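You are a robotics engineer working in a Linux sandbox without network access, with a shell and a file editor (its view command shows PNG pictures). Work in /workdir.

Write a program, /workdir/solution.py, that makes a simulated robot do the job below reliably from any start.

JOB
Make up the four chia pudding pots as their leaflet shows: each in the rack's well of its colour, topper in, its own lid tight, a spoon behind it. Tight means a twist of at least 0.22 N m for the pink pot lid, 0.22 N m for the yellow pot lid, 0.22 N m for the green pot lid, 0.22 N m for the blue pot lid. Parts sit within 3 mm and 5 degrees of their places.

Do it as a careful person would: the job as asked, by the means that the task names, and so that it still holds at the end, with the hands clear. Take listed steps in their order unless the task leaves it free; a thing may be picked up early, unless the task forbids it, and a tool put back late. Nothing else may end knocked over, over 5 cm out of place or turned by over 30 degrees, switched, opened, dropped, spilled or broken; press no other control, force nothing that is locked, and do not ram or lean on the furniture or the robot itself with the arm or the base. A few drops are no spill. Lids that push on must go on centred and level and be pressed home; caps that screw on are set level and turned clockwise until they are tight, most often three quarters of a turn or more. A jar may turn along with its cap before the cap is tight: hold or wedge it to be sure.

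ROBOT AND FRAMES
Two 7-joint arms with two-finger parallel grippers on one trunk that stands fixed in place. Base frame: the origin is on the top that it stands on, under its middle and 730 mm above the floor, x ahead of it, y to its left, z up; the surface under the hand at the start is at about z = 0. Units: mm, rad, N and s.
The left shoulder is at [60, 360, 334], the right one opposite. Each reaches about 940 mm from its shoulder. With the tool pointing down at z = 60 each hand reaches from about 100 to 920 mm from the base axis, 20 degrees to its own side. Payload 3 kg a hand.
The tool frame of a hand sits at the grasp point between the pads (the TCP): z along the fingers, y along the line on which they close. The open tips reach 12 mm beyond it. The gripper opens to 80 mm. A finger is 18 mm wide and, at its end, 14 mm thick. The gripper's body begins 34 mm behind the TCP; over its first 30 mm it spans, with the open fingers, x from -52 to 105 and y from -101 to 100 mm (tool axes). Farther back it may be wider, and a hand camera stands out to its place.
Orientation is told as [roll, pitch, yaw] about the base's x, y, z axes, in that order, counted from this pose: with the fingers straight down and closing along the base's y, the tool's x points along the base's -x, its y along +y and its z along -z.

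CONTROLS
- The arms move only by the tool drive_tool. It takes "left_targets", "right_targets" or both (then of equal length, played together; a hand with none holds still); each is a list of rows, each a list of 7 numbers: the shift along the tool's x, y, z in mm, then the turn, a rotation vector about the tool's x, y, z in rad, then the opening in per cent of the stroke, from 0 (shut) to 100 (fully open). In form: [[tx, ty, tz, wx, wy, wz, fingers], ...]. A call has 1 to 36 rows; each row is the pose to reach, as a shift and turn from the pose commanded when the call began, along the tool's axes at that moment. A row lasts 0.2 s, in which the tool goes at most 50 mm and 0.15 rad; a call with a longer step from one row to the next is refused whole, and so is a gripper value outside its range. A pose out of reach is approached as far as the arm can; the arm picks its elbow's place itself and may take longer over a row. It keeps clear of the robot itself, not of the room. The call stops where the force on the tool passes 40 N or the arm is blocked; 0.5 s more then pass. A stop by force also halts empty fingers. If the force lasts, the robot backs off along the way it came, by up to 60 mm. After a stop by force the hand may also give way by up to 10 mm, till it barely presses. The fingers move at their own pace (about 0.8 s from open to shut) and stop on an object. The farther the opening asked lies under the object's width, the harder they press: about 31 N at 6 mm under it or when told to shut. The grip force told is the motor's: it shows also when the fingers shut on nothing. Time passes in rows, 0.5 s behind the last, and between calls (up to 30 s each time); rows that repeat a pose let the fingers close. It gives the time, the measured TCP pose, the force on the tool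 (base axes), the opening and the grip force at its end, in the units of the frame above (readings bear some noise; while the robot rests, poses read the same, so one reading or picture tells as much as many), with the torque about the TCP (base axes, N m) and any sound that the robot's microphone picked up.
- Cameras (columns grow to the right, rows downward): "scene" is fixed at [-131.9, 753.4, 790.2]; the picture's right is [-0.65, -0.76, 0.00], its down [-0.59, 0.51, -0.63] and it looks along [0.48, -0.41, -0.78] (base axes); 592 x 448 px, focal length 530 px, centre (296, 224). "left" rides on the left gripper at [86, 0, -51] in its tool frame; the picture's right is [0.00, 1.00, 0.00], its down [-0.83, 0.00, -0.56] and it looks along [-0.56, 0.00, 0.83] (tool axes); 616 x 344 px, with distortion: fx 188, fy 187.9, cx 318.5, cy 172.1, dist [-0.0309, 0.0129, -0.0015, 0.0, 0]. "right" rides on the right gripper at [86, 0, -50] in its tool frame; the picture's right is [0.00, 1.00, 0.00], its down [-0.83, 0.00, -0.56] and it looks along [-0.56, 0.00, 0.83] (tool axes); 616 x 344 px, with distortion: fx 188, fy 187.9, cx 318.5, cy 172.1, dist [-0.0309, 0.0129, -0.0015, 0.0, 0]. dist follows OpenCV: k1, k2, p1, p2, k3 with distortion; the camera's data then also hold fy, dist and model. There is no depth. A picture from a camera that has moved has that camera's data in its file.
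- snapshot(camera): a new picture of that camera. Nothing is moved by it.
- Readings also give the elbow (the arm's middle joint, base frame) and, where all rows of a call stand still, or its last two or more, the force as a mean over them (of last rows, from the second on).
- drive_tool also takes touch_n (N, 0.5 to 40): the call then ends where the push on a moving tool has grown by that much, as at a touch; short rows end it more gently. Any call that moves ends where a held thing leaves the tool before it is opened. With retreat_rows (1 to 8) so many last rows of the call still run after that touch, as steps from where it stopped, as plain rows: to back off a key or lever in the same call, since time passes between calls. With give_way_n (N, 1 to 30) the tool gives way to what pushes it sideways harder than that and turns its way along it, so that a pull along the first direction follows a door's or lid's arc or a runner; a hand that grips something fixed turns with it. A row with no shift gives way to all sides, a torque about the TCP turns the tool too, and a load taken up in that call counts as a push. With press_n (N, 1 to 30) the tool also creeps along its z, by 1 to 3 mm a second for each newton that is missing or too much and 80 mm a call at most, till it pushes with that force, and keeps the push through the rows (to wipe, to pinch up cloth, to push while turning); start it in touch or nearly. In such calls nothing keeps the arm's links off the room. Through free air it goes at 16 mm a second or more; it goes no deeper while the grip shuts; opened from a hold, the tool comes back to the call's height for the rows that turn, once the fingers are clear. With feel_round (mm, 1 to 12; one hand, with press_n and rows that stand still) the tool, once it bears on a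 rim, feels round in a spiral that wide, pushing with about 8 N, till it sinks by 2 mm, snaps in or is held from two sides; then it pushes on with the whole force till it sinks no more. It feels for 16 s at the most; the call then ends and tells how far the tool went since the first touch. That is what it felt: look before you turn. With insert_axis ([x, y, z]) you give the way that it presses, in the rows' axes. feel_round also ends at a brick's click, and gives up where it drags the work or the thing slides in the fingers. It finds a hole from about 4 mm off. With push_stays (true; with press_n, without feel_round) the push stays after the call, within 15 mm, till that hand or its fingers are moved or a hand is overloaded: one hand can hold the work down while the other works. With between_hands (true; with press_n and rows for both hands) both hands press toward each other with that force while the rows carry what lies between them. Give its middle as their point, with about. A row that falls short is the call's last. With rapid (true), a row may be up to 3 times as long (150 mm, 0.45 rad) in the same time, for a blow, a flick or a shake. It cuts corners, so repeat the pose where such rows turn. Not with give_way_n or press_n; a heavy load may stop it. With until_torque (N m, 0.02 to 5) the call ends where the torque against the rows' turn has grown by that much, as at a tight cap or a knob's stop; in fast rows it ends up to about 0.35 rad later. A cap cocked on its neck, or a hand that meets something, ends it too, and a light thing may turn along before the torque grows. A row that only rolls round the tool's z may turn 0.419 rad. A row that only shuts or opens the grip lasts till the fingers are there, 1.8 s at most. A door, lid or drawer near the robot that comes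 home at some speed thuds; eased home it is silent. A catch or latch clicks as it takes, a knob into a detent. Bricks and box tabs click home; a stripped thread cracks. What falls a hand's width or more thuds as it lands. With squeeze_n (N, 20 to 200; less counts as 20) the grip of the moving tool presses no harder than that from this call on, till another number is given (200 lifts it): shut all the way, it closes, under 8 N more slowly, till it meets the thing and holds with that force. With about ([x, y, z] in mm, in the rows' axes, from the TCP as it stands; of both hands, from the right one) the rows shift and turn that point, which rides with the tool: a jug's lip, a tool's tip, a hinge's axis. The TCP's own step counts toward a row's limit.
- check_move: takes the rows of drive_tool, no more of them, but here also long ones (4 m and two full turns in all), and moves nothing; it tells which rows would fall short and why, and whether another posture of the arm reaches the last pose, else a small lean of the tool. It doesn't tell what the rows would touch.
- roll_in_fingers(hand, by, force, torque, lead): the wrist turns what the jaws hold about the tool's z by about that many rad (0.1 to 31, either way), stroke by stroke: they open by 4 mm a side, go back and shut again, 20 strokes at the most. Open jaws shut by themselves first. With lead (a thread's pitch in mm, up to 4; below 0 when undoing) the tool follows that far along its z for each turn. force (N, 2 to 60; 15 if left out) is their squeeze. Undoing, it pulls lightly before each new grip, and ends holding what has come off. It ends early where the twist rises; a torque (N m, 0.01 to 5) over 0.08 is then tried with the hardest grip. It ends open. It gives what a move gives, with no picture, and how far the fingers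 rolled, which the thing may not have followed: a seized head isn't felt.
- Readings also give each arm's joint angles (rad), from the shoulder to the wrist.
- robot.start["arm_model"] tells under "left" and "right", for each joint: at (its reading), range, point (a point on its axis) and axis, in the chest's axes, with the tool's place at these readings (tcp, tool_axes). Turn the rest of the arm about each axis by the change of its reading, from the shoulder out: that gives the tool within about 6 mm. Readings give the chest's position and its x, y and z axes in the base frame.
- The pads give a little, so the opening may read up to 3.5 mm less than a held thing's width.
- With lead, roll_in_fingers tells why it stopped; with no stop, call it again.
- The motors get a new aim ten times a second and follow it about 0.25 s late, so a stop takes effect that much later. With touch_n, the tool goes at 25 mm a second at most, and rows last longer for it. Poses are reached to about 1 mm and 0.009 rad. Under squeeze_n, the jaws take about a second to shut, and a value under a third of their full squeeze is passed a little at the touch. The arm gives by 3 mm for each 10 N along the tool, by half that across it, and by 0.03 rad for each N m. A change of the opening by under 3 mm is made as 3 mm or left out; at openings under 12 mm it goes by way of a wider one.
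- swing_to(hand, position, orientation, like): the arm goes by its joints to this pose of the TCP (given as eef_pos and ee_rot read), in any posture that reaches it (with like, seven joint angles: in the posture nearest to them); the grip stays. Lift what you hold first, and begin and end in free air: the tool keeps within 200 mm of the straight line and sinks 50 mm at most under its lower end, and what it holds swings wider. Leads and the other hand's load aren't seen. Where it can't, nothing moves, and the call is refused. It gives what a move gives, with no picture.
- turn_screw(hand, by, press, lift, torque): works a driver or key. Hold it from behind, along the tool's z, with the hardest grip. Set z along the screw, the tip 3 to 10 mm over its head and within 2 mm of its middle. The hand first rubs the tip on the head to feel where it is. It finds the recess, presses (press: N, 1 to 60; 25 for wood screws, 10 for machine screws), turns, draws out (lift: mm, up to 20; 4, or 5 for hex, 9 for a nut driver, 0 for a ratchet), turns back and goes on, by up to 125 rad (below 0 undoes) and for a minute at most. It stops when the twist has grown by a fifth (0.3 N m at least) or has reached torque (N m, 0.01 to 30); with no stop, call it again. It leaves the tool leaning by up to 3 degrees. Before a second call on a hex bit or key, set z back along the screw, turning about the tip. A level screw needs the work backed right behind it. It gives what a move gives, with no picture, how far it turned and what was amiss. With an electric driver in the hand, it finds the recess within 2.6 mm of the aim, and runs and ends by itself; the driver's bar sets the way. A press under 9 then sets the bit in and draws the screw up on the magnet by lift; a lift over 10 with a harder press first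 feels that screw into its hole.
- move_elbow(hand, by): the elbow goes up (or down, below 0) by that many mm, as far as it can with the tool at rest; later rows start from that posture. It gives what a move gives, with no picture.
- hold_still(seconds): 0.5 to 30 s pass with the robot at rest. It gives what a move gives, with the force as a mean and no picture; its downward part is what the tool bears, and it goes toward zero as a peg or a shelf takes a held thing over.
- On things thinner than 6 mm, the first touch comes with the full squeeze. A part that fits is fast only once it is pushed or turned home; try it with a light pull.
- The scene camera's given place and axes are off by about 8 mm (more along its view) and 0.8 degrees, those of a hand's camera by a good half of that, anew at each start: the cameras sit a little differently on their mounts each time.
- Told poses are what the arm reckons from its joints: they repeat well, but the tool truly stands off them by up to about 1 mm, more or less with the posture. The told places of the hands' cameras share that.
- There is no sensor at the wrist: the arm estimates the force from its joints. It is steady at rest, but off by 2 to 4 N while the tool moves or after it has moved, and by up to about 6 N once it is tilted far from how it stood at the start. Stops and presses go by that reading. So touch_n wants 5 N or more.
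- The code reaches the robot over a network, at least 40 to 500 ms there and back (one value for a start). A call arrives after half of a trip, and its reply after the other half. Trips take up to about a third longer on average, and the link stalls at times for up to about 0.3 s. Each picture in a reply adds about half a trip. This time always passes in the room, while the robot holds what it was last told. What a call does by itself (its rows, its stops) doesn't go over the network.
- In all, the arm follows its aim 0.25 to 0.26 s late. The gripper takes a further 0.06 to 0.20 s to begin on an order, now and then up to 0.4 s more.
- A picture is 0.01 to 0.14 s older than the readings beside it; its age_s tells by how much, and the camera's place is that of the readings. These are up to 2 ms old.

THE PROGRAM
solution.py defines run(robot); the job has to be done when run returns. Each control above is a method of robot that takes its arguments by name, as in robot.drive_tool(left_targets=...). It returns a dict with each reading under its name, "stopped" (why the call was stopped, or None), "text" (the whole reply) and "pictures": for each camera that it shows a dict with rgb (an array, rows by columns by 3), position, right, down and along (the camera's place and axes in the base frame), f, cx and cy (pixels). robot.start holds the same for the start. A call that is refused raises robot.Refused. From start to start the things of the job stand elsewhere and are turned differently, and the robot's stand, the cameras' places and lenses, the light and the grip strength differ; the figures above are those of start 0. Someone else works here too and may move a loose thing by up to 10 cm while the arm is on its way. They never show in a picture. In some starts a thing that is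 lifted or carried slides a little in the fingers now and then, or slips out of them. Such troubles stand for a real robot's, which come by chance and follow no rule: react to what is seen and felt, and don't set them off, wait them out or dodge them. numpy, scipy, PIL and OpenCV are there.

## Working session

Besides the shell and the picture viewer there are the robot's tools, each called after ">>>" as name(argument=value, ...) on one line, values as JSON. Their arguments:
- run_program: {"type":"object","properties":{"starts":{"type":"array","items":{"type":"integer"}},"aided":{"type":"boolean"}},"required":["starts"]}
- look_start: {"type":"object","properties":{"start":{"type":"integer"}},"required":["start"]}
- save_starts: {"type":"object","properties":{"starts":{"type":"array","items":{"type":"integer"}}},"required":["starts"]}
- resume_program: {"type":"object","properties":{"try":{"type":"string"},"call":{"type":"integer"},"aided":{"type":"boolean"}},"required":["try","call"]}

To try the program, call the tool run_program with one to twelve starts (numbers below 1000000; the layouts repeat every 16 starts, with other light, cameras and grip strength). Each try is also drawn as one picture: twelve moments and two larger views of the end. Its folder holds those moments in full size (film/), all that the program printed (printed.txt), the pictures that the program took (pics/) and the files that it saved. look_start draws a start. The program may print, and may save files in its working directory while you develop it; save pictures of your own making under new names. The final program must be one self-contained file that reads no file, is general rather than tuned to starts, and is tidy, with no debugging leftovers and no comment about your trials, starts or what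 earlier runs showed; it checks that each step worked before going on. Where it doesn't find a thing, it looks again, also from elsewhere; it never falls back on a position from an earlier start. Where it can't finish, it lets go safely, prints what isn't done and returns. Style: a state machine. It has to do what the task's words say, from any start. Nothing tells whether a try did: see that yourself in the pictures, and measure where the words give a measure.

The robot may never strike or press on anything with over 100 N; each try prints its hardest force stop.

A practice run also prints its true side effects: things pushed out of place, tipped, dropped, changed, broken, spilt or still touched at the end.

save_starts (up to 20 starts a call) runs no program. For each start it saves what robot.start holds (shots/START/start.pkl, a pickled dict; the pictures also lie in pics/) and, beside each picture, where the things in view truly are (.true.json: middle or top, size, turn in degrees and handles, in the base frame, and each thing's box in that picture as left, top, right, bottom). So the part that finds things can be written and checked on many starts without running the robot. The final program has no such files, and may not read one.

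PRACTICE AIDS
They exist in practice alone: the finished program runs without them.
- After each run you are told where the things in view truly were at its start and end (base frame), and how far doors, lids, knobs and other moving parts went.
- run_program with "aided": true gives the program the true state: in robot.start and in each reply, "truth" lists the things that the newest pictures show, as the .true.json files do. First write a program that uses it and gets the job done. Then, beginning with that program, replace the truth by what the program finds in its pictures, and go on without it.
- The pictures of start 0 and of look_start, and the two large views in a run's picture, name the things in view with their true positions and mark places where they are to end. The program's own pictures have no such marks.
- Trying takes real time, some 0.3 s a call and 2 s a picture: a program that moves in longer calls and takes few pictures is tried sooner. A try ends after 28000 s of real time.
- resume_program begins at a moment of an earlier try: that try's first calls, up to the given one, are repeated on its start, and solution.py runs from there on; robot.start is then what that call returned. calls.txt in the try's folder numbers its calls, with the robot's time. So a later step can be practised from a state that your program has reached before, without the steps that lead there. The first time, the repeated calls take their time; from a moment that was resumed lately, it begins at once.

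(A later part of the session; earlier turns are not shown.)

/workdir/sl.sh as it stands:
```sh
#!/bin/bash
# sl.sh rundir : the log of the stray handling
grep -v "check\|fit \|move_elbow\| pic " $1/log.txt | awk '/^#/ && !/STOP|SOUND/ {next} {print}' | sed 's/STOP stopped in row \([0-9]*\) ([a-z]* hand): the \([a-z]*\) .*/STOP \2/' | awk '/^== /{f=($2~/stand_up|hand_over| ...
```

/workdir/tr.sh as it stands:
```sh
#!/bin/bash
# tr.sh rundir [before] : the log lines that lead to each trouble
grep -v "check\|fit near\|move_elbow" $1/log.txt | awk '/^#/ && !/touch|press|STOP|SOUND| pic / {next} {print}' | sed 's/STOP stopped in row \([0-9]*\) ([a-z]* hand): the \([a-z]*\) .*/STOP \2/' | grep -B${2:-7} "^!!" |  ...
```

>>> run_program(starts=[1065,1066,1067,1068,1070,1071,1072,1073,1074,1075,1076,1077])

```text
start 1065: the program ran to its end; ended at 1457 s after 754 calls; force stops 0; side effects: none; picture: runs/062_start1065/film.png
truly, at the start (base frame, mm): white pot rack middle [323.0, 350.0, 20.0], turned -90.0 degrees; pink pudding pot middle [393.0, 56.0, 39.0], turned -93.0 degrees; bamboo spoon middle [467.0, 410.0, 20.0], turned 90.0 degrees; yellow pudding pot middle [473.0, 572.0, 39.0], turned -122.0 degrees; granola topper middle [161.0, 510.0, 13.0], turned -113.0 degrees; bamboo spoon middle [467.0, 364.0, 20.0], turned 90.0 degrees; green pudding pot middle [327.0, 662.0, 39.0], turned -92.0 degrees; strawberry topper middle [321.0, 572.0, 13.0], turned -73.0 degrees; bamboo spoon middle [467.0, 318.0, 20.0], turned 90.0 degrees; blue pudding pot middle [492.0, 148.0, 39.0], turned -75.0 degrees; granola topper middle [332.0, 136.0, 13.0], turned -86.0 degrees; bamboo spoon middle [467.0, 272.0, 20.0], turned 90.0 degrees;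 pink pot lid middle [177.0, 628.0, 14.0], turned 97.0 degrees; yellow pot lid middle [184.0, 216.0, 14.0], turned -72.0 degrees; green pot lid middle [555.0, 43.0, 14.0], turned -69.0 degrees; blue pot lid middle [482.0, 669.0, 14.0], turned -71.0 degrees
truly, at the end (base frame, mm): white pot rack middle [319.0, 349.0, 20.0], turned -89.0 degrees; pink pudding pot middle [303.0, 479.0, 45.0], turned -81.0 degrees; strawberry topper middle [305.0, 307.0, 84.0], turned 116.0 degrees; bamboo spoon middle [359.0, 478.0, 66.0], turned 91.0 degrees; yellow pudding pot middle [305.0, 393.0, 45.0], turned 51.0 degrees; granola topper middle [306.0, 220.0, 84.0], turned 86.0 degrees; bamboo spoon middle [359.0, 393.0, 66.0], turned -89.0 degrees; green pudding pot middle [305.0, 307.0, 45.0], turned 70.0 degrees; strawberry topper middle [303.0, 479.0, 84.0], turned -162.0 degrees; bamboo spoon middle [361.0, 221.0, 66.0], turned 91.0 degrees; blue pudding pot middle [306.0, 220.0, 45.0], turned 112.0 degrees; granola topper middle [304.0, 393.0, 84.0], turned -33.0 degrees; bamboo spoon middle [360.0, 307.0, 66.0], turned 91.0 degrees; pink pot lid middle [303.0, 479.0, 86.0], turned -89.0 degrees; yellow pot lid middle [305.0, 393.0, 86.0], turned -86.0 degrees; green pot lid middle [305.0, 307.0, 86.0], turned 176.0 degrees
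pink lid on: the part has not been found
spoon facing the yellow pot: no hand can turn it
spoon facing the yellow pot: no hand can turn it
spoon facing the yellow pot: no hand can turn it
spoon facing the yellow pot: no hand can turn it
spoon facing the yellow pot: no hand can turn it
Not done: spoon facing the yellow pot

start 1066: the program ran to its end; ended at 2877 s after 1247 calls; force stops 0; side effects: none; picture: runs/062_start1066/film.png
truly, at the start (base frame, mm): white pot rack middle [323.0, 350.0, 20.0], turned -90.0 degrees; pink pudding pot middle [345.0, 40.0, 39.0], turned -95.0 degrees; strawberry topper middle [141.0, 47.0, 13.0], turned 139.0 degrees; bamboo spoon middle [468.0, 425.0, 20.0], turned 86.0 degrees; yellow pudding pot middle [500.0, 568.0, 39.0], turned -99.0 degrees; granola topper middle [174.0, 485.0, 13.0], turned -77.0 degrees; bamboo spoon middle [465.0, 379.0, 20.0], turned 86.0 degrees; green pudding pot middle [365.0, 651.0, 39.0], turned -70.0 degrees; strawberry topper middle [232.0, 578.0, 13.0], turned -88.0 degrees; bamboo spoon middle [463.0, 334.0, 20.0], turned 86.0 degrees; blue pudding pot middle [462.0, 134.0, 39.0], turned -60.0 degrees; granola topper middle [361.0, 118.0, 13.0], turned -88.0 degrees; bamboo spoon middle [460.0, 288.0, 20.0], turned 86.0 degrees; pink pot lid middle [117.0, 635.0, 14.0], turned -112.0 degrees; yellow pot lid middle [127.0, 205.0, 14.0], turned -118.0 degrees; green pot lid middle [554.0, 29.0, 14.0], turned -93.0 degrees
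truly, at the end (base frame, mm): white pot rack middle [326.0, 351.0, 20.0], turned -90.0 degrees; pink pudding pot middle [311.0, 480.0, 45.0], turned -73.0 degrees; strawberry topper middle [312.0, 308.0, 84.0], turned 78.0 degrees; bamboo spoon middle [366.0, 308.0, 66.0], turned 90.0 degrees; yellow pudding pot middle [312.0, 394.0, 45.0], turned 50.0 degrees; granola topper middle [312.0, 222.0, 84.0], turned 147.0 degrees; bamboo spoon middle [367.0, 394.0, 66.0], turned 90.0 degrees; green pudding pot middle [312.0, 308.0, 45.0], turned 130.0 degrees; strawberry topper middle [311.0, 481.0, 84.0], turned 164.0 degrees; bamboo spoon middle [463.0, 334.0, 20.0], turned 86.0 degrees; blue pudding pot middle [311.0, 222.0, 45.0], turned 121.0 degrees; granola topper middle [312.0, 394.0, 84.0], turned -89.0 degrees; bamboo spoon middle [367.0, 480.0, 66.0], turned 90.0 degrees; pink pot lid middle [311.0, 480.0, 86.0], turned 39.0 degrees; yellow pot lid middle [312.0, 394.0, 86.0], turned 103.0 degrees; green pot lid middle [312.0, 308.0, 86.0], turned 180.0 degrees
blue pot in its well: the fingers closed to 0 mm instead of on the blue pot
blue lid on: the left arm was stopped on its way (stopped in row 4 (left hand): the held thing left the tool; the commanded pose is now the measured one)
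blue lid on: the blue lid is not where it was
blue lid on: the part has not been found
Looking round: the fingers met something beside the blue lid
Looking round: the fingers met something beside the blue lid
Looking round: the fingers met something beside the blue lid
Looking round: the fingers met something beside the blue lid
Looking round: the fingers met something beside the blue lid
Looking round: the fingers met something beside the blue lid
Looking round: the fingers met something beside the blue lid
blue lid on: the part has not been found
blue lid on: the part has not been found
Not done: blue lid on; blue lid tight; spoon behind the blue pot; spoon facing the blue pot

start 1067: the program ran to its end; ended at 1416 s after 650 calls; force stops 0; side effects: none; picture: runs/062_start1067/film.png
truly, at the start (base frame, mm): white pot rack middle [323.0, 50.0, 20.0], turned -90.0 degrees; pink pudding pot middle [399.0, -268.0, 39.0], turned -103.0 degrees; strawberry topper middle [299.0, -242.0, 13.0], turned -85.0 degrees; bamboo spoon middle [452.0, 132.0, 20.0], turned 91.0 degrees; yellow pudding pot middle [482.0, 209.0, 39.0], turned -77.0 degrees; granola topper middle [214.0, 128.0, 13.0], turned -107.0 degrees; bamboo spoon middle [453.0, 86.0, 20.0], turned 91.0 degrees; green pudding pot middle [306.0, 354.0, 39.0], turned 125.0 degrees; strawberry topper middle [369.0, 268.0, 13.0], turned -77.0 degrees; bamboo spoon middle [454.0, 40.0, 20.0], turned 91.0 degrees; blue pudding pot middle [441.0, -111.0, 39.0], turned -83.0 degrees; granola topper middle [336.0, -167.0, 13.0], turned -87.0 degrees; bamboo spoon middle [454.0, -6.0, 20.0], turned 91.0 degrees; pink pot lid middle [180.0, 259.0, 14.0], turned 25.0 degrees; yellow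 pot lid middle [185.0, -93.0, 14.0], turned -70.0 degrees; green pot lid middle [482.0, -193.0, 14.0], turned -88.0 degrees
truly, at the end (base frame, mm): white pot rack middle [326.0, 46.0, 20.0], turned -90.0 degrees; pink pudding pot middle [310.0, 176.0, 45.0], turned 145.0 degrees; strawberry topper middle [312.0, 4.0, 84.0], turned 103.0 degrees; bamboo spoon middle [366.0, 176.0, 66.0], turned 90.0 degrees; yellow pudding pot middle [310.0, 90.0, 45.0], turned 172.0 degrees; granola topper middle [312.0, -84.0, 84.0], turned 136.0 degrees; bamboo spoon middle [366.0, 90.0, 66.0], turned 90.0 degrees; green pudding pot middle [311.0, 4.0, 45.0], turned 14.0 degrees; strawberry topper middle [310.0, 176.0, 84.0], turned -89.0 degrees; bamboo spoon middle [367.0, 4.0, 66.0], turned 91.0 degrees; blue pudding pot middle [312.0, -83.0, 45.0], turned 180.0 degrees; granola topper middle [310.0, 90.0, 84.0], turned -139.0 degrees; bamboo spoon middle [367.0, -83.0, 66.0], turned 90.0 degrees; pink pot lid middle [310.0, 176.0, 86.0], turned -103.0 degrees; yellow pot lid middle [310.0, 90.0, 86.0], turned 82.0 degrees; green pot lid middle [311.0, 4.0, 86.0], turned 154.0 degrees
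All four pots are made up.

start 1068: the program ran to its end; ended at 1332 s after 664 calls; force stops 0; side effects: none; picture: runs/062_start1068/film.png
truly, at the start (base frame, mm): white pot rack middle [336.0, 51.0, 20.0], turned -90.0 degrees; pink pudding pot middle [381.0, -257.0, 39.0], turned -86.0 degrees; strawberry topper middle [133.0, -224.0, 13.0], turned -61.0 degrees; bamboo spoon middle [471.0, 119.0, 20.0], turned 90.0 degrees; yellow pudding pot middle [483.0, 253.0, 39.0], turned -95.0 degrees; granola topper middle [184.0, 194.0, 13.0], turned -105.0 degrees; bamboo spoon middle [471.0, 73.0, 20.0], turned 90.0 degrees; green pudding pot middle [347.0, 352.0, 39.0], turned -102.0 degrees; strawberry topper middle [329.0, 271.0, 13.0], turned -79.0 degrees; bamboo spoon middle [471.0, 27.0, 20.0], turned 90.0 degrees; blue pudding pot middle [462.0, -135.0, 39.0], turned -97.0 degrees; granola topper middle [319.0, -165.0, 13.0], turned -95.0 degrees; bamboo spoon middle [471.0, -19.0, 20.0], turned 90.0 degrees; pink pot lid middle [193.0, 352.0, 14.0], turned -54.0 degrees; yellow pot lid middle [206.0, -96.0, 14.0], turned 174.0 degrees; green pot lid middle [504.0, -256.0, 14.0], turned -96.0 degrees
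truly, at the end (base frame, mm): white pot rack middle [340.0, 50.0, 20.0], turned -90.0 degrees; pink pudding pot middle [326.0, 179.0, 45.0], turned -176.0 degrees; strawberry topper middle [324.0, 7.0, 84.0], turned -149.0 degrees; bamboo spoon middle [383.0, 91.0, 66.0], turned 90.0 degrees; yellow pudding pot middle [326.0, 93.0, 45.0], turned -112.0 degrees; granola topper middle [324.0, -79.0, 84.0], turned -82.0 degrees; bamboo spoon middle [381.0, 178.0, 66.0], turned 90.0 degrees; green pudding pot middle [324.0, 8.0, 45.0], turned 11.0 degrees; strawberry topper middle [326.0, 179.0, 84.0], turned 121.0 degrees; bamboo spoon middle [380.0, 7.0, 66.0], turned 90.0 degrees; blue pudding pot middle [324.0, -80.0, 45.0], turned -132.0 degrees; granola topper middle [325.0, 93.0, 84.0], turned 170.0 degrees; bamboo spoon middle [379.0, -79.0, 66.0], turned 90.0 degrees; pink pot lid middle [326.0, 179.0, 86.0], turned 179.0 degrees; yellow pot lid middle [326.0, 93.0, 86.0], turned 11.0 degrees; green pot lid middle [324.0, 8.0, 86.0], turned 141.0 degrees
All four pots are made up.

start 1070: the program ran to its end; ended at 1288 s after 682 calls; force stops 0; side effects: none; picture: runs/062_start1070/film.png
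truly, at the start (base frame, mm): white pot rack middle [323.0, 350.0, 20.0], turned -90.0 degrees; pink pudding pot middle [331.0, 32.0, 39.0], turned -91.0 degrees; strawberry topper middle [149.0, 45.0, 13.0], turned -81.0 degrees; bamboo spoon middle [456.0, 421.0, 20.0], turned 91.0 degrees; yellow pudding pot middle [464.0, 571.0, 39.0], turned -64.0 degrees; granola topper middle [180.0, 489.0, 13.0], turned -67.0 degrees; bamboo spoon middle [457.0, 375.0, 20.0], turned 91.0 degrees; green pudding pot middle [368.0, 661.0, 39.0], turned -68.0 degrees; strawberry topper middle [209.0, 572.0, 13.0], turned -88.0 degrees; bamboo spoon middle [458.0, 329.0, 20.0], turned 91.0 degrees; blue pudding pot middle [457.0, 195.0, 39.0], turned -102.0 degrees; granola topper middle [330.0, 110.0, 13.0], turned -73.0 degrees; bamboo spoon middle [458.0, 283.0, 20.0], turned 91.0 degrees; pink pot lid middle [141.0, 664.0, 14.0], turned -64.0 degrees; yellow pot lid middle [137.0, 177.0, 14.0], turned -104.0 degrees; green pot lid middle [524.0, 76.0, 14.0], turned -30.0 degrees
truly, at the end (base frame, mm): white pot rack middle [326.0, 352.0, 20.0], turned -90.0 degrees; pink pudding pot middle [311.0, 482.0, 45.0], turned 90.0 degrees; strawberry topper middle [310.0, 482.0, 84.0], turned -90.0 degrees; bamboo spoon middle [366.0, 482.0, 66.0], turned 91.0 degrees; yellow pudding pot middle [310.0, 395.0, 45.0], turned -168.0 degrees; granola topper middle [312.0, 224.0, 84.0], turned 167.0 degrees; bamboo spoon middle [366.0, 396.0, 66.0], turned 91.0 degrees; green pudding pot middle [311.0, 310.0, 45.0], turned 140.0 degrees; strawberry topper middle [312.0, 310.0, 84.0], turned 79.0 degrees; bamboo spoon middle [369.0, 308.0, 66.0], turned 91.0 degrees; blue pudding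 pot middle [312.0, 223.0, 45.0], turned 154.0 degrees; granola topper middle [310.0, 395.0, 84.0], turned -78.0 degrees; bamboo spoon middle [367.0, 224.0, 66.0], turned 91.0 degrees; pink pot lid middle [311.0, 482.0, 86.0], turned 81.0 degrees; yellow pot lid middle [310.0, 395.0, 86.0], turned -167.0 degrees; green pot lid middle [311.0, 310.0, 86.0], turned -150.0 degrees
pink lid on: the part has not been found
All four pots are made up.

start 1071: the program ran to its end; ended at 1323 s after 686 calls; force stops 0; side effects: none; picture: runs/062_start1071/film.png
truly, at the start (base frame, mm): white pot rack middle [300.0, 50.0, 20.0], turned -89.0 degrees; pink pudding pot middle [325.0, -255.0, 39.0], turned -90.0 degrees; strawberry topper middle [177.0, -263.0, 13.0], turned 40.0 degrees; bamboo spoon middle [463.0, 152.0, 20.0], turned 77.0 degrees; yellow pudding pot middle [415.0, 266.0, 39.0], turned -102.0 degrees; granola topper middle [134.0, 144.0, 13.0], turned -55.0 degrees; bamboo spoon middle [453.0, 107.0, 20.0], turned 77.0 degrees; green pudding pot middle [324.0, 363.0, 39.0], turned -69.0 degrees; strawberry topper middle [327.0, 276.0, 13.0], turned -109.0 degrees; bamboo spoon middle [442.0, 62.0, 20.0], turned 77.0 degrees; blue pudding pot middle [443.0, -121.0, 39.0], turned -94.0 degrees; granola topper middle [343.0, -172.0, 13.0], turned 108.0 degrees; bamboo spoon middle [432.0, 17.0, 20.0], turned 77.0 degrees; pink pot lid middle [220.0, 345.0, 14.0], turned -96.0 degrees; yellow pot lid middle [185.0, -146.0, 14.0], turned -118.0 degrees; green pot lid middle [505.0, -279.0, 14.0], turned -67.0 degrees
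truly, at the end (base frame, mm): white pot rack middle [302.0, 51.0, 20.0], turned -89.0 degrees; pink pudding pot middle [286.0, 180.0, 45.0], turned 168.0 degrees; strawberry topper middle [288.0, 9.0, 84.0], turned -51.0 degrees; bamboo spoon middle [344.0, -78.0, 66.0], turned 91.0 degrees; yellow pudding pot middle [286.0, 94.0, 45.0], turned -163.0 degrees; granola topper middle [289.0, -78.0, 84.0], turned -111.0 degrees; bamboo spoon middle [343.0, 9.0, 66.0], turned 91.0 degrees; green pudding pot middle [288.0, 8.0, 45.0], turned 161.0 degrees; strawberry topper middle [286.0, 180.0, 84.0], turned -141.0 degrees; bamboo spoon middle [342.0, 94.0, 66.0], turned 91.0 degrees; blue pudding pot middle [289.0, -79.0, 45.0], turned 180.0 degrees; granola topper middle [287.0, 95.0, 84.0], turned 87.0 degrees; bamboo spoon middle [344.0, 179.0, 66.0], turned 91.0 degrees; pink pot lid middle [286.0, 180.0, 86.0], turned 65.0 degrees; yellow pot lid middle [286.0, 94.0, 86.0], turned 75.0 degrees; green pot lid middle [288.0, 8.0, 86.0], turned -175.0 degrees
All four pots are made up.

start 1072: the program ran to its end; ended at 1326 s after 698 calls; force stops 0; side effects: none; picture: runs/062_start1072/film.png
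truly, at the start (base frame, mm): white pot rack middle [323.0, 250.0, 20.0], turned -90.0 degrees; pink pudding pot middle [370.0, -64.0, 39.0], turned -104.0 degrees; strawberry topper middle [281.0, -59.0, 13.0], turned 85.0 degrees; bamboo spoon middle [470.0, 319.0, 20.0], turned 90.0 degrees; yellow pudding pot middle [441.0, 415.0, 39.0], turned -78.0 degrees; granola topper middle [213.0, 480.0, 13.0], turned -117.0 degrees; bamboo spoon middle [470.0, 273.0, 20.0], turned 90.0 degrees; green pudding pot middle [310.0, 547.0, 39.0], turned 106.0 degrees; strawberry topper middle [345.0, 470.0, 13.0], turned -93.0 degrees; bamboo spoon middle [471.0, 227.0, 20.0], turned 90.0 degrees; blue pudding pot middle [429.0, 97.0, 39.0], turned -107.0 degrees; granola topper middle [323.0, 11.0, 13.0], turned -89.0 degrees; bamboo spoon middle [471.0, 181.0, 20.0], turned 90.0 degrees; pink pot lid middle [100.0, 505.0, 14.0], turned -139.0 degrees; green pot lid middle [506.0, -87.0, 14.0], turned 72.0 degrees; blue pot lid middle [460.0, 560.0, 14.0], turned -71.0 degrees
truly, at the end (base frame, mm): white pot rack middle [325.0, 249.0, 20.0], turned -90.0 degrees; pink pudding pot middle [311.0, 378.0, 45.0], turned 14.0 degrees; strawberry topper middle [311.0, 206.0, 84.0], turned 65.0 degrees; bamboo spoon middle [366.0, 292.0, 66.0], turned 90.0 degrees; yellow pudding pot middle [311.0, 292.0, 45.0], turned 175.0 degrees; granola topper middle [310.0, 120.0, 84.0], turned 94.0 degrees; bamboo spoon middle [366.0, 378.0, 66.0], turned 90.0 degrees; green pudding pot middle [310.0, 206.0, 45.0], turned -48.0 degrees; strawberry topper middle [311.0, 378.0, 84.0], turned 104.0 degrees; bamboo spoon middle [365.0, 205.0, 66.0], turned 90.0 degrees; blue pudding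 pot middle [310.0, 120.0, 45.0], turned -166.0 degrees; granola topper middle [311.0, 291.0, 84.0], turned -116.0 degrees; bamboo spoon middle [365.0, 119.0, 66.0], turned 90.0 degrees; pink pot lid middle [311.0, 378.0, 86.0], turned -9.0 degrees; yellow pot lid middle [311.0, 292.0, 86.0], turned 113.0 degrees; green pot lid middle [310.0, 206.0, 86.0], turned -126.0 degrees
pink lid on: the part has not been found
All four pots are made up.

start 1073: the program ran to its end; ended at 1464 s after 675 calls; force stops 0; side effects: none; picture: runs/062_start1073/film.png
truly, at the start (base frame, mm): white pot rack middle [334.0, 148.0, 20.0], turned -90.0 degrees; pink pudding pot middle [390.0, -167.0, 39.0], turned -106.0 degrees; strawberry topper middle [110.0, -144.0, 13.0], turned -77.0 degrees; bamboo spoon middle [466.0, 183.0, 20.0], turned 89.0 degrees; yellow pudding pot middle [449.0, 327.0, 39.0], turned -119.0 degrees; granola topper middle [195.0, 371.0, 13.0], turned -103.0 degrees; bamboo spoon middle [465.0, 137.0, 20.0], turned 89.0 degrees; green pudding pot middle [376.0, 461.0, 39.0], turned -89.0 degrees; strawberry topper middle [227.0, 295.0, 13.0], turned -85.0 degrees; bamboo spoon middle [464.0, 91.0, 20.0], turned 89.0 degrees; blue pudding pot middle [478.0, -68.0, 39.0], turned -109.0 degrees; granola topper middle [347.0, -84.0, 13.0], turned -162.0 degrees; bamboo spoon middle [463.0, 45.0, 20.0], turned 89.0 degrees; pink pot lid middle [198.0, 465.0, 14.0], turned -78.0 degrees; yellow pot lid middle [240.0, -107.0, 14.0], turned -66.0 degrees; green pot lid middle [470.0, -173.0, 14.0], turned 0.0 degrees
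truly, at the end (base frame, mm): white pot rack middle [336.0, 146.0, 20.0], turned -89.0 degrees; pink pudding pot middle [320.0, 276.0, 45.0], turned 97.0 degrees; strawberry topper middle [321.0, 103.0, 84.0], turned 143.0 degrees; bamboo spoon middle [375.0, 276.0, 66.0], turned 91.0 degrees; yellow pudding pot middle [321.0, 189.0, 45.0], turned 150.0 degrees; granola topper middle [322.0, 16.0, 84.0], turned 110.0 degrees; bamboo spoon middle [376.0, 190.0, 66.0], turned 91.0 degrees; green pudding pot middle [322.0, 103.0, 45.0], turned 145.0 degrees; strawberry topper middle [320.0, 276.0, 84.0], turned -153.0 degrees; bamboo spoon middle [380.0, 16.0, 66.0], turned 91.0 degrees; blue pudding pot middle [322.0, 16.0, 45.0], turned 151.0 degrees; granola topper middle [321.0, 189.0, 84.0], turned 147.0 degrees; bamboo spoon middle [377.0, 104.0, 66.0], turned 91.0 degrees; pink pot lid middle [320.0, 276.0, 86.0], turned 37.0 degrees; yellow pot lid middle [321.0, 189.0, 86.0], turned 56.0 degrees; green pot lid middle [322.0, 103.0, 86.0], turned -109.0 degrees
All four pots are made up.

start 1074: the program ran to its end; ended at 1298 s after 692 calls; force stops 0; side effects: none; picture: runs/062_start1074/film.png
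truly, at the start (base frame, mm): white pot rack middle [272.0, 51.0, 20.0], turned -89.0 degrees; pink pudding pot middle [300.0, -273.0, 39.0], turned -83.0 degrees; strawberry topper middle [81.0, -221.0, 13.0], turned -115.0 degrees; bamboo spoon middle [421.0, 119.0, 20.0], turned 90.0 degrees; yellow pudding pot middle [399.0, 185.0, 39.0], turned -94.0 degrees; granola topper middle [50.0, 153.0, 13.0], turned -94.0 degrees; bamboo spoon middle [421.0, 73.0, 20.0], turned 90.0 degrees; green pudding pot middle [270.0, 363.0, 39.0], turned -152.0 degrees; strawberry topper middle [151.0, 137.0, 13.0], turned -80.0 degrees; bamboo spoon middle [421.0, 27.0, 20.0], turned 90.0 degrees; blue pudding pot middle [436.0, -142.0, 39.0], turned -96.0 degrees; granola topper middle [345.0, -196.0, 13.0], turned -92.0 degrees; bamboo spoon middle [421.0, -19.0, 20.0], turned 90.0 degrees; pink pot lid middle [161.0, 250.0, 14.0], turned -168.0 degrees; yellow pot lid middle [199.0, -205.0, 14.0], turned -123.0 degrees; green pot lid middle [458.0, -279.0, 14.0], turned -88.0 degrees
truly, at the end (base frame, mm): white pot rack middle [274.0, 50.0, 20.0], turned -89.0 degrees; pink pudding pot middle [257.0, 179.0, 45.0], turned 149.0 degrees; strawberry topper middle [257.0, 180.0, 84.0], turned 151.0 degrees; bamboo spoon middle [312.0, 179.0, 66.0], turned 91.0 degrees; yellow pudding pot middle [258.0, 93.0, 45.0], turned -162.0 degrees; granola topper middle [262.0, -80.0, 84.0], turned 178.0 degrees; bamboo spoon middle [313.0, 94.0, 66.0], turned 91.0 degrees; green pudding pot middle [259.0, 7.0, 45.0], turned 83.0 degrees; strawberry topper middle [259.0, 6.0, 84.0], turned -65.0 degrees; bamboo spoon middle [315.0, 7.0, 66.0], turned 91.0 degrees; blue pudding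 pot middle [261.0, -80.0, 45.0], turned -144.0 degrees; granola topper middle [258.0, 94.0, 84.0], turned -100.0 degrees; bamboo spoon middle [316.0, -78.0, 66.0], turned 91.0 degrees; pink pot lid middle [257.0, 179.0, 86.0], turned 65.0 degrees; yellow pot lid middle [258.0, 93.0, 86.0], turned 12.0 degrees; green pot lid middle [259.0, 7.0, 86.0], turned 140.0 degrees
All four pots are made up.

start 1075: the program ran to its end; ended at 1547 s after 767 calls; force stops 0; side effects: none; picture: runs/062_start1075/film.png
truly, at the start (base frame, mm): white pot rack middle [323.0, 150.0, 20.0], turned -90.0 degrees; pink pudding pot middle [320.0, -150.0, 39.0], turned -79.0 degrees; strawberry topper middle [115.0, -89.0, 13.0], turned -64.0 degrees; bamboo spoon middle [457.0, 176.0, 20.0], turned 89.0 degrees; yellow pudding pot middle [478.0, 306.0, 39.0], turned -102.0 degrees; granola topper middle [164.0, 242.0, 13.0], turned -110.0 degrees; bamboo spoon middle [457.0, 130.0, 20.0], turned 89.0 degrees; green pudding pot middle [326.0, 476.0, 39.0], turned 101.0 degrees; strawberry topper middle [201.0, 332.0, 13.0], turned -74.0 degrees; bamboo spoon middle [456.0, 84.0, 20.0], turned 89.0 degrees; blue pudding pot middle [460.0, -53.0, 39.0], turned -94.0 degrees; granola topper middle [384.0, -67.0, 13.0], turned -101.0 degrees; bamboo spoon middle [456.0, 38.0, 20.0], turned 89.0 degrees; pink pot lid middle [193.0, 431.0, 14.0], turned -27.0 degrees; yellow pot lid middle [230.0, -90.0, 14.0], turned -54.0 degrees; green pot lid middle [515.0, -184.0, 14.0], turned -111.0 degrees
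truly, at the end (base frame, mm): white pot rack middle [328.0, 147.0, 20.0], turned -90.0 degrees; pink pudding pot middle [313.0, 276.0, 45.0], turned 138.0 degrees; strawberry topper middle [313.0, 104.0, 84.0], turned -86.0 degrees; bamboo spoon middle [368.0, 275.0, 66.0], turned 90.0 degrees; yellow pudding pot middle [313.0, 190.0, 45.0], turned -42.0 degrees; granola topper middle [312.0, 18.0, 84.0], turned -153.0 degrees; bamboo spoon middle [368.0, 190.0, 66.0], turned 90.0 degrees; green pudding pot middle [313.0, 104.0, 45.0], turned -31.0 degrees; strawberry topper middle [313.0, 276.0, 84.0], turned -59.0 degrees; bamboo spoon middle [368.0, 104.0, 66.0], turned 90.0 degrees; blue pudding pot middle [313.0, 18.0, 45.0], turned -27.0 degrees; granola topper middle [313.0, 190.0, 84.0], turned -171.0 degrees; bamboo spoon middle [368.0, 17.0, 66.0], turned 90.0 degrees; pink pot lid middle [313.0, 276.0, 86.0], turned -177.0 degrees; yellow pot lid middle [313.0, 190.0, 86.0], turned 109.0 degrees; green pot lid middle [313.0, 104.0, 86.0], turned 161.0 degrees
Looking round: the strawberry topper has left the fingers
All four pots are made up.

start 1076: the program ran to its end; ended at 1297 s after 665 calls; force stops 0; side effects: none; picture: runs/062_start1076/film.png
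truly, at the start (base frame, mm): white pot rack middle [323.0, 350.0, 20.0], turned -90.0 degrees; pink pudding pot middle [392.0, 34.0, 39.0], turned -29.0 degrees; strawberry topper middle [108.0, 160.0, 13.0], turned 166.0 degrees; bamboo spoon middle [460.0, 412.0, 20.0], turned 92.0 degrees; yellow pudding pot middle [484.0, 493.0, 39.0], turned -86.0 degrees; bamboo spoon middle [462.0, 366.0, 20.0], turned 92.0 degrees; green pudding pot middle [341.0, 666.0, 39.0], turned -91.0 degrees; strawberry topper middle [363.0, 589.0, 13.0], turned -66.0 degrees; bamboo spoon middle [463.0, 320.0, 20.0], turned 92.0 degrees; blue pudding pot middle [444.0, 184.0, 39.0], turned -60.0 degrees; granola topper middle [353.0, 135.0, 13.0], turned -93.0 degrees; bamboo spoon middle [464.0, 274.0, 20.0], turned 92.0 degrees; yellow pot lid middle [185.0, 243.0, 14.0], turned -100.0 degrees; green pot lid middle [499.0, 51.0, 14.0], turned -70.0 degrees; blue pot lid middle [549.0, 645.0, 14.0], turned -94.0 degrees; silver pole middle [413.0, -60.0, 80.0], turned -90.0 degrees
truly, at the end (base frame, mm): white pot rack middle [326.0, 351.0, 20.0], turned -90.0 degrees; pink pudding pot middle [312.0, 481.0, 45.0], turned -143.0 degrees; strawberry topper middle [312.0, 308.0, 84.0], turned 112.0 degrees; bamboo spoon middle [367.0, 480.0, 66.0], turned 90.0 degrees; yellow pudding pot middle [312.0, 395.0, 45.0], turned 34.0 degrees; granola topper middle [311.0, 222.0, 84.0], turned 104.0 degrees; bamboo spoon middle [367.0, 393.0, 66.0], turned 90.0 degrees; green pudding pot middle [312.0, 309.0, 45.0], turned 106.0 degrees; strawberry topper middle [313.0, 481.0, 84.0], turned -160.0 degrees; bamboo spoon middle [366.0, 308.0, 66.0], turned 90.0 degrees; blue pudding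 pot middle [311.0, 222.0, 45.0], turned -174.0 degrees; granola topper middle [312.0, 395.0, 84.0], turned -73.0 degrees; bamboo spoon middle [366.0, 222.0, 66.0], turned 90.0 degrees; pink pot lid middle [312.0, 481.0, 86.0], turned 67.0 degrees; yellow pot lid middle [312.0, 395.0, 86.0], turned 162.0 degrees; green pot lid middle [312.0, 309.0, 86.0], turned 170.0 degrees
All four pots are made up.

start 1077: the program ran to its end; ended at 1344 s after 678 calls; force stops 0; side effects: none; picture: runs/062_start1077/film.png
truly, at the start (base frame, mm): white pot rack middle [323.0, 50.0, 20.0], turned -90.0 degrees; pink pudding pot middle [360.0, -259.0, 39.0], turned -105.0 degrees; strawberry topper middle [154.0, -242.0, 13.0], turned -107.0 degrees; bamboo spoon middle [467.0, 124.0, 20.0], turned 83.0 degrees; yellow pudding pot middle [494.0, 216.0, 39.0], turned -113.0 degrees; granola topper middle [186.0, 226.0, 13.0], turned -123.0 degrees; bamboo spoon middle [461.0, 79.0, 20.0], turned 83.0 degrees; green pudding pot middle [347.0, 357.0, 39.0], turned -94.0 degrees; strawberry topper middle [325.0, 285.0, 13.0], turned -90.0 degrees; bamboo spoon middle [456.0, 33.0, 20.0], turned 83.0 degrees; blue pudding pot middle [424.0, -115.0, 39.0], turned -67.0 degrees; granola topper middle [330.0, -174.0, 13.0], turned -86.0 degrees; bamboo spoon middle [450.0, -13.0, 20.0], turned 83.0 degrees; pink pot lid middle [233.0, 368.0, 14.0], turned -80.0 degrees; yellow pot lid middle [219.0, -96.0, 14.0], turned -97.0 degrees; green pot lid middle [552.0, -267.0, 14.0], turned -115.0 degrees
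truly, at the end (base frame, mm): white pot rack middle [325.0, 50.0, 20.0], turned -90.0 degrees; pink pudding pot middle [311.0, 180.0, 45.0], turned 105.0 degrees; strawberry topper middle [310.0, 8.0, 84.0], turned -178.0 degrees; bamboo spoon middle [364.0, -78.0, 66.0], turned 90.0 degrees; yellow pudding pot middle [310.0, 94.0, 45.0], turned 150.0 degrees; granola topper middle [310.0, -78.0, 84.0], turned 171.0 degrees; bamboo spoon middle [365.0, 7.0, 66.0], turned 90.0 degrees; green pudding pot middle [309.0, 8.0, 45.0], turned 146.0 degrees; strawberry topper middle [311.0, 180.0, 84.0], turned 110.0 degrees; bamboo spoon middle [365.0, 92.0, 66.0], turned 89.0 degrees; blue pudding pot middle [310.0, -79.0, 45.0], turned -132.0 degrees; granola topper middle [310.0, 94.0, 84.0], turned 177.0 degrees; bamboo spoon middle [366.0, 180.0, 66.0], turned 90.0 degrees; pink pot lid middle [311.0, 180.0, 86.0], turned 53.0 degrees; yellow pot lid middle [310.0, 94.0, 86.0], turned 119.0 degrees; green pot lid middle [309.0, 8.0, 86.0], turned 178.0 degrees
All four pots are made up.
```

```bash
cd /workdir && for s in 1065 1070 1072; do echo == $s; awk '/^STATE/{exit} {print}' runs/062_start$s/log.txt | grep "fit pink lid" | cut -c1-120 | head -12; done; ./tr.sh runs/062_start1065 5 | tail -40
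```

```text
== 1065
   fit pink lid [176.1 627.8   0. ] d [ 0.1 -0.2  0. ] tilt 0.0 sup 0.66 n 591
   fit pink lid [176.5 627.2  27.5] d [ 0.4 -0.6  0. ] tilt 180.0 sup 0.75 n 514
   fit pink lid [176.1 627.7   0. ] d [ 0.1 -0.3  0. ] tilt 0.0 sup 0.70 n 810
   fit pink lid [176.6 627.2  27.5] d [ 0.4 -0.5  0. ] tilt 180.0 sup 0.73 n 663
   fit pink lid [176.1 627.7   0. ] d [ 0.1 -0.3  0. ] tilt 0.0 sup 0.69 n 847
   fit pink lid [176.6 627.2  27.5] d [ 0.5 -0.5  0. ] tilt 180.0 sup 0.73 n 706
== 1070
   fit pink lid [140.5 665.2   0. ] d [ 0.5 -0.8  0. ] tilt 0.0 sup 0.74 n 573
   fit pink lid [141.  664.5  27.5] d [ 0.6 -0.7  0. ] tilt 180.0 sup 0.79 n 457
   fit pink lid [140.4 664.9   0. ] d [ 0.4 -1.1  0. ] tilt 0.0 sup 0.73 n 780
   fit pink lid [141.  664.4  27.5] d [ 0.6 -0.6  0. ] tilt 180.0 sup 0.75 n 618
   fit pink lid [140.4 664.9   0. ] d [ 0.4 -1.1  0. ] tilt 0.0 sup 0.73 n 821
   fit pink lid [141.  664.4  27.5] d [ 0.6 -0.6  0. ] tilt 180.0 sup 0.75 n 660
== 1072
   fit pink lid [ 99.7 503.4   0. ] d [-0.3 -0.6  0. ] tilt 0.0 sup 0.69 n 538
   fit pink lid [100.3 502.7  27.5] d [ 0.6 -0.6  0. ] tilt 180.0 sup 0.74 n 446
   fit pink lid [ 99.8 503.3   0. ] d [-0.2 -0.7  0. ] tilt 0.0 sup 0.71 n 759
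   fit pink lid [100.4 502.9  27.5] d [ 0.6 -0.5  0. ] tilt 180.0 sup 0.71 n 607
   fit pink lid [ 99.6 503.4   0. ] d [-0.4 -0.6  0. ] tilt 0.0 sup 0.71 n 865
   fit pink lid [100.1 502.9  27.5] d [ 0.6 -0.5  0. ] tilt 180.0 sup 0.73 n 701
   fit spoon [358.3 388.7  29.6] d [-1.4 -4.4 -0.4] tilt 2.5 sup 0.56 n 53
   look_at [359.2 393.    7.3] tilt 2.1 sup 0.77
STATE 586
== turn spoon facing the yellow pot
!! spoon facing the yellow pot: no hand can turn it
--
#665 pic 80
   fit rack [318.6 350.2   0.1] d [1.1 0.9 0.1] tilt 0.0 sup 0.67 n 100
#668 l8 t1282 [361.2 221.2 114.3] [70.3 -0.2] F [2.1 0.  0.7] Mz 0.05 w21.8 touch_n=7.0
STATE 672
== turn spoon facing the yellow pot
!! spoon facing the yellow pot: no hand can turn it
--
   fit spoon [359.4 392.9  23.5] d [0.7 0.2 1.5] tilt 0.6 sup 0.71 n 91
   fit spoon [359.8 393.3  32. ] d [1.1 0.6 2. ] tilt 0.7 sup 0.63 n 73
   look_at [358.4 393.    6.8] tilt 0.8 sup 0.79
STATE 682
== turn spoon facing the yellow pot
!! spoon facing the yellow pot: no hand can turn it
--
   fit spoon [359.9 393.2  25.2] d [1.3 0.4 3.2] tilt 1.0 sup 0.59 n 75
   fit spoon [359.8 392.8  32.2] d [ 1.1 -0.   2.2] tilt 1.1 sup 0.64 n 74
   look_at [358.7 393.    5.7] tilt 0.4 sup 0.79
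STATE 692
== turn spoon facing the yellow pot
!! spoon facing the yellow pot: no hand can turn it
--
   fit spoon [359.5 393.   23.1] d [0.9 0.1 1.1] tilt 0.5 sup 0.69 n 90
   fit spoon [359.8 393.   31.3] d [1.2 0.1 1.3] tilt 0.8 sup 0.61 n 72
   look_at [358.8 393.1   5.9] tilt 0.3 sup 0.78
STATE 702
== turn spoon facing the yellow pot
!! spoon facing the yellow pot: no hand can turn it
--
   fit spoon [358.2 476.9   8.2] d [-0.1 -1.1 -5.8] tilt 1.1 sup 0.93 n 140
   fit spoon [357.8 477.6  18.3] d [-0.5 -0.4 -3.7] tilt 0.4 sup 0.77 n 106
   fit spoon [358.3 478.5  33.8] d [-0.   0.5  3.8] tilt 1.0 sup 0.77 n 88
   look_at [358.5 477.2   7.6] tilt 0.9 sup 0.94
== finish spoon facing the yellow pot
!! Not done: spoon facing the yellow pot
```

```bash
cd /workdir && ./sl.sh runs/062_start1066 | head -50; ./tr.sh runs/062_start1066 6 | head -40
```

```text
!! blue pot in its well: the fingers closed to 0 mm instead of on the blue pot
!! blue lid on: the left arm was stopped on its way (stopped in row 4 (left hand): the held thing left the tool; the commanded pose is now the measure
   look_at None
   find_astray True [('blue lid', array([393.3, 642.2,  11.9]), 172, 18)]
   find_astray True [('blue lid', array([393.4, 642.9,  11.3]), 173, 1)]
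   approach left blue lid [391.7 642.8  24.9] cost 1 yaw 1 lean 0 hold 7.5+0 tilt 0
== hand_over 
   measure_load [-2.   0.5 -9.4] lean -88.2
== lay_down 
#579 r8 t1224 [210.7  91.   19.3] [69.9  0.1] F [0.  1.6 1. ] Mz 0.14 w58.1 touch_n=7.0 STOP force
!! blue lid on: the blue lid is not where it was
   find_astray False [('blue lid', array([210. ,  90.1,  13.8]), 0, 0)]
!! blue lid on: the part has not been found
   look_at None
   find_astray True [('blue lid', array([ 266.4, -559.3,   32.6]), 92, -160)]
   find_astray True [('blue lid', array([ 265.8, -562.1,   30.2]), 90, 21)]
   approach right blue lid [ 253.  -567.1   30.3] cost 66 yaw 21 lean 32 hold 20.0+0 tilt 28
#689 r8 t1500 [ 271.6 -560.4   54.6] [21.2 31.9] F [-0.9  0.4  0.8] Mz 0.19 w80.1 touch_n=7.0 STOP force
#690 r7 t1501 [ 271.5 -560.6   54.2] [21.1 32. ] F [-0.6  0.7  1.3] Mz 0.13 w80.1 touch_n=7.0 STOP force
#691 r7 t1502 [ 271.4 -560.8   54.1] [21.1 32. ] F [-1.4  1.2  1.8] Mz 0.11 w80.1 touch_n=7.0 STOP force
!! Looking round: the fingers met something beside the blue lid
   find_astray True [('blue lid', array([ 265.7, -562.2,   29.6]), 90, -159)]
   find_astray True [('blue lid', array([ 265.6, -562. ,   30.6]), 90, 21)]
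   approach right blue lid [ 252.8 -567.    30.7] cost 99 yaw 21 lean 24 hold 25.0+0 tilt 28
#739 r16 t1625 [ 277.8 -558.3   62.5] [21.4 23.9] F [ 1.6 -0.4  1.4] Mz 0.09 w80.1 touch_n=9 STOP force
#740 r9 t1626 [ 278.1 -558.4   62.5] [21.3 23.9] F [0.9 0.8 1.2] Mz 0.12 w80.1 touch_n=7.0 STOP force
#741 r9 t1628 [ 278.2 -558.3   62.5] [21.3 23.9] F [1.  1.7 2.2] Mz 0.16 w80.1 touch_n=7.0 STOP force
#742 r9 t1629 [ 278.3 -558.4   62.5] [21.3 23.9] F [-0.3  1.4  0.5] Mz 0.16 w80.1 touch_n=7.0 STOP force
!! Looking round: the fingers met something beside the blue lid
   find_astray True [('blue lid', array([ 265.8, -561.2,   30.2]), 92, -160)]
   find_astray True [('blue lid', array([ 265.6, -562. ,   30.4]), 91, 21)]
   approach right blue lid [ 252.8 -566.9   30.5] cost 130 yaw 21 lean 55 hold 20.0+0 tilt 28
#791 r16 t1750 [ 274.  -559.5   61.8] [20.9 54.6] F [-1.   1.3  0.8] Mz 0.33 w80.1 touch_n=9 STOP force
#793 r8 t1752 [ 273.7 -559.2   62. ] [20.8 54.5] F [ 2.5 -1.   1.7] Mz 0.04 w80.1 touch_n=7.0 STOP force
#794 r9 t1754 [ 274.  -559.4   62.4] [21.  54.8] F [4.3 0.2 2. ] Mz 0.16 w80.1 touch_n=7.0 STOP force
#795 r9 t1755 [ 273.6 -559.    62.8] [21.1 54.6] F [1.1 1.5 2.6] Mz 0.28 w80.1 touch_n=7.0 STOP force
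!! Looking round: the fingers met something beside the blue lid
   find_astray True [('blue lid', array([ 266.7, -559.6,   32.5]), 91, -160)]
   find_astray True [('blue lid', array([ 265.8, -562. ,   30.4]), 90, 21)]
   approach right blue lid [ 252.9 -567.    30.5] cost 82 yaw 201 lean 55 hold 20.0+0 tilt -90
#846 r16 t1888 [ 271.6 -560.4   60.1] [-159.    54.7] F [ 0.6 -0.9  3.4] Mz 0.09 w80.1 touch_n=9 STOP force
#847 r8 t1889 [ 271.5 -560.5   59.7] [-159.    54.7] F [-0.3 -1.7  3.1] Mz 0.08 w80.1 touch_n=7.0 STOP force
#848 r8 t1890 [ 270.8 -561.1   59. ] [-159.    54.7] F [-1.2 -2.   1.3] Mz 0.13 w80.1 touch_n=7.0 STOP force
#849 r8 t1891 [ 270.8 -561.3   58.8] [-159.    54.7] F [-0.5 -2.9  3.6] Mz 0.22 w80.1 touch_n=7.0 STOP force
!! Looking round: the fingers met something beside the blue lid
   find_astray True [('blue lid', array([ 265.6, -562. ,   29.7]), 91, -161)]
   find_astray True [('blue lid', array([ 265.6, -562. ,   30.7]), 90, 21)]
   approach right blue lid [ 252.8 -567.    30.8] cost 152 yaw 371 lean 24 hold 25.0+0 tilt 28
#897 r8 t2017 [ 275.2 -558.7   44.4] [10.8 23.7] F [ 0.4 -0.8  1.3] Mz 0.17 w80.1 touch_n=7.0 STOP force
#898 r5 t2018 [ 275.5 -558.7   44.9] [10.8 23.8] F [-0.9  0.3  4.8] Mz 0.10 w80.1 touch_n=7.0 STOP force
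== fetch blue pot in its well
   approach left blue pot [462.2 134.5   0. ] cost 6 yaw 0 lean 8 hold None+0 tilt 0
#153 pic 23
   fit blue pot [462.2 134.5   0. ] d [-0. -0.  0.] tilt 0.0 sup 0.89 n 59
#155 l16 t322 [462.4 135.2  92.8] [0.2 8. ] F [-0.2  0.5  1.5] Mz 0.02 w72.1 touch_n=9
#156 l8 t324 [462.1 134.7  63.6] [-0.3  8.1] F [1.3 0.8 0.9] Mz -0.01 w72.1 touch_n=7.0
!! blue pot in its well: the fingers closed to 0 mm instead of on the blue pot
--
#488 pic 58
   fit blue lid [468.5 660.    0. ] d [-0.2  0.4  0. ] tilt 0.0 sup 0.85 n 126
   fit blue lid [468.  660.9  27.5] d [-0.5  0.9  0. ] tilt 180.0 sup 0.60 n 59
#490 l16 t1023 [468.5 660.4  49. ] [-69.8   8.1] F [0.9 1.9 0.8] Mz 0.05 w80.1 touch_n=9
#491 l8 t1025 [468.9 659.2  19.4] [-70.2   8. ] F [0.8 0.9 0.2] Mz 0.01 w80.1 touch_n=7.0
#493 l4 t1029 [471.1 651.3 113.1] [-70.2   8. ] F [1.  1.5 0.5] Mz -0.08 w40.1 STOP held
!! blue lid on: the left arm was stopped on its way (stopped in row 4 (left hand): the held thing left the tool; the commanded pose is 
--
STATE 583
== fetch blue lid on
#586 r8 t1240 [ 219.5 -636.2  399.6] [-60.2  -0.2] F [-1.2  0.2  0.1] Mz -0.02 w70.0 ['SOUND', 'thud']
   approach left blue lid [210.   90.1   0. ] cost 6 yaw 300 lean 8 hold None+0 tilt 0
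#592 pic 74
   fit blue lid [210.   90.1   0. ] d [0. 0. 0.] tilt 0.0 sup 0.00 n 0
!! blue lid on: the blue lid is not where it was
--
#631 pic 82
   find_astray False [('blue lid', array([210. ,  90.1,  13.8]), 0, 0)]
== stand_up blue lid on
== make_room 
STATE 631
== fetch blue lid on
!! blue lid on: the part has not been found
--
#686 pic 95
   fit blue lid [ 252.8 -567.2   30.3] d [-0.2 -0.1  0. ] tilt 90.4 sup 0.96 n 88
#688 r16 t1498 [ 271.3 -560.2   60. ] [21.3 32. ] F [-0.1  1.8  0.8] Mz 0.17 w80.1 touch_n=9
#689 r8 t1500 [ 271.6 -560.4   54.6] [21.2 31.9] F [-0.9  0.4  0.8] Mz 0.19 w80.1 touch_n=7.0 STOP force
#690 r7 t1501 [ 271.5 -560.6   54.2] [21.1 32. ] F [-0.6  0.7  1.3] Mz 0.13 w80.1 touch_n=7.0 STOP force
#691 r7 t1502 [ 271.4 -560.8   54.1] [21.1 32. ] F [-1.4  1.2  1.8] Mz 0.11 w80.1 touch_n=7.0 STOP force
!! Looking round: the fingers met something beside the blue lid
--
```

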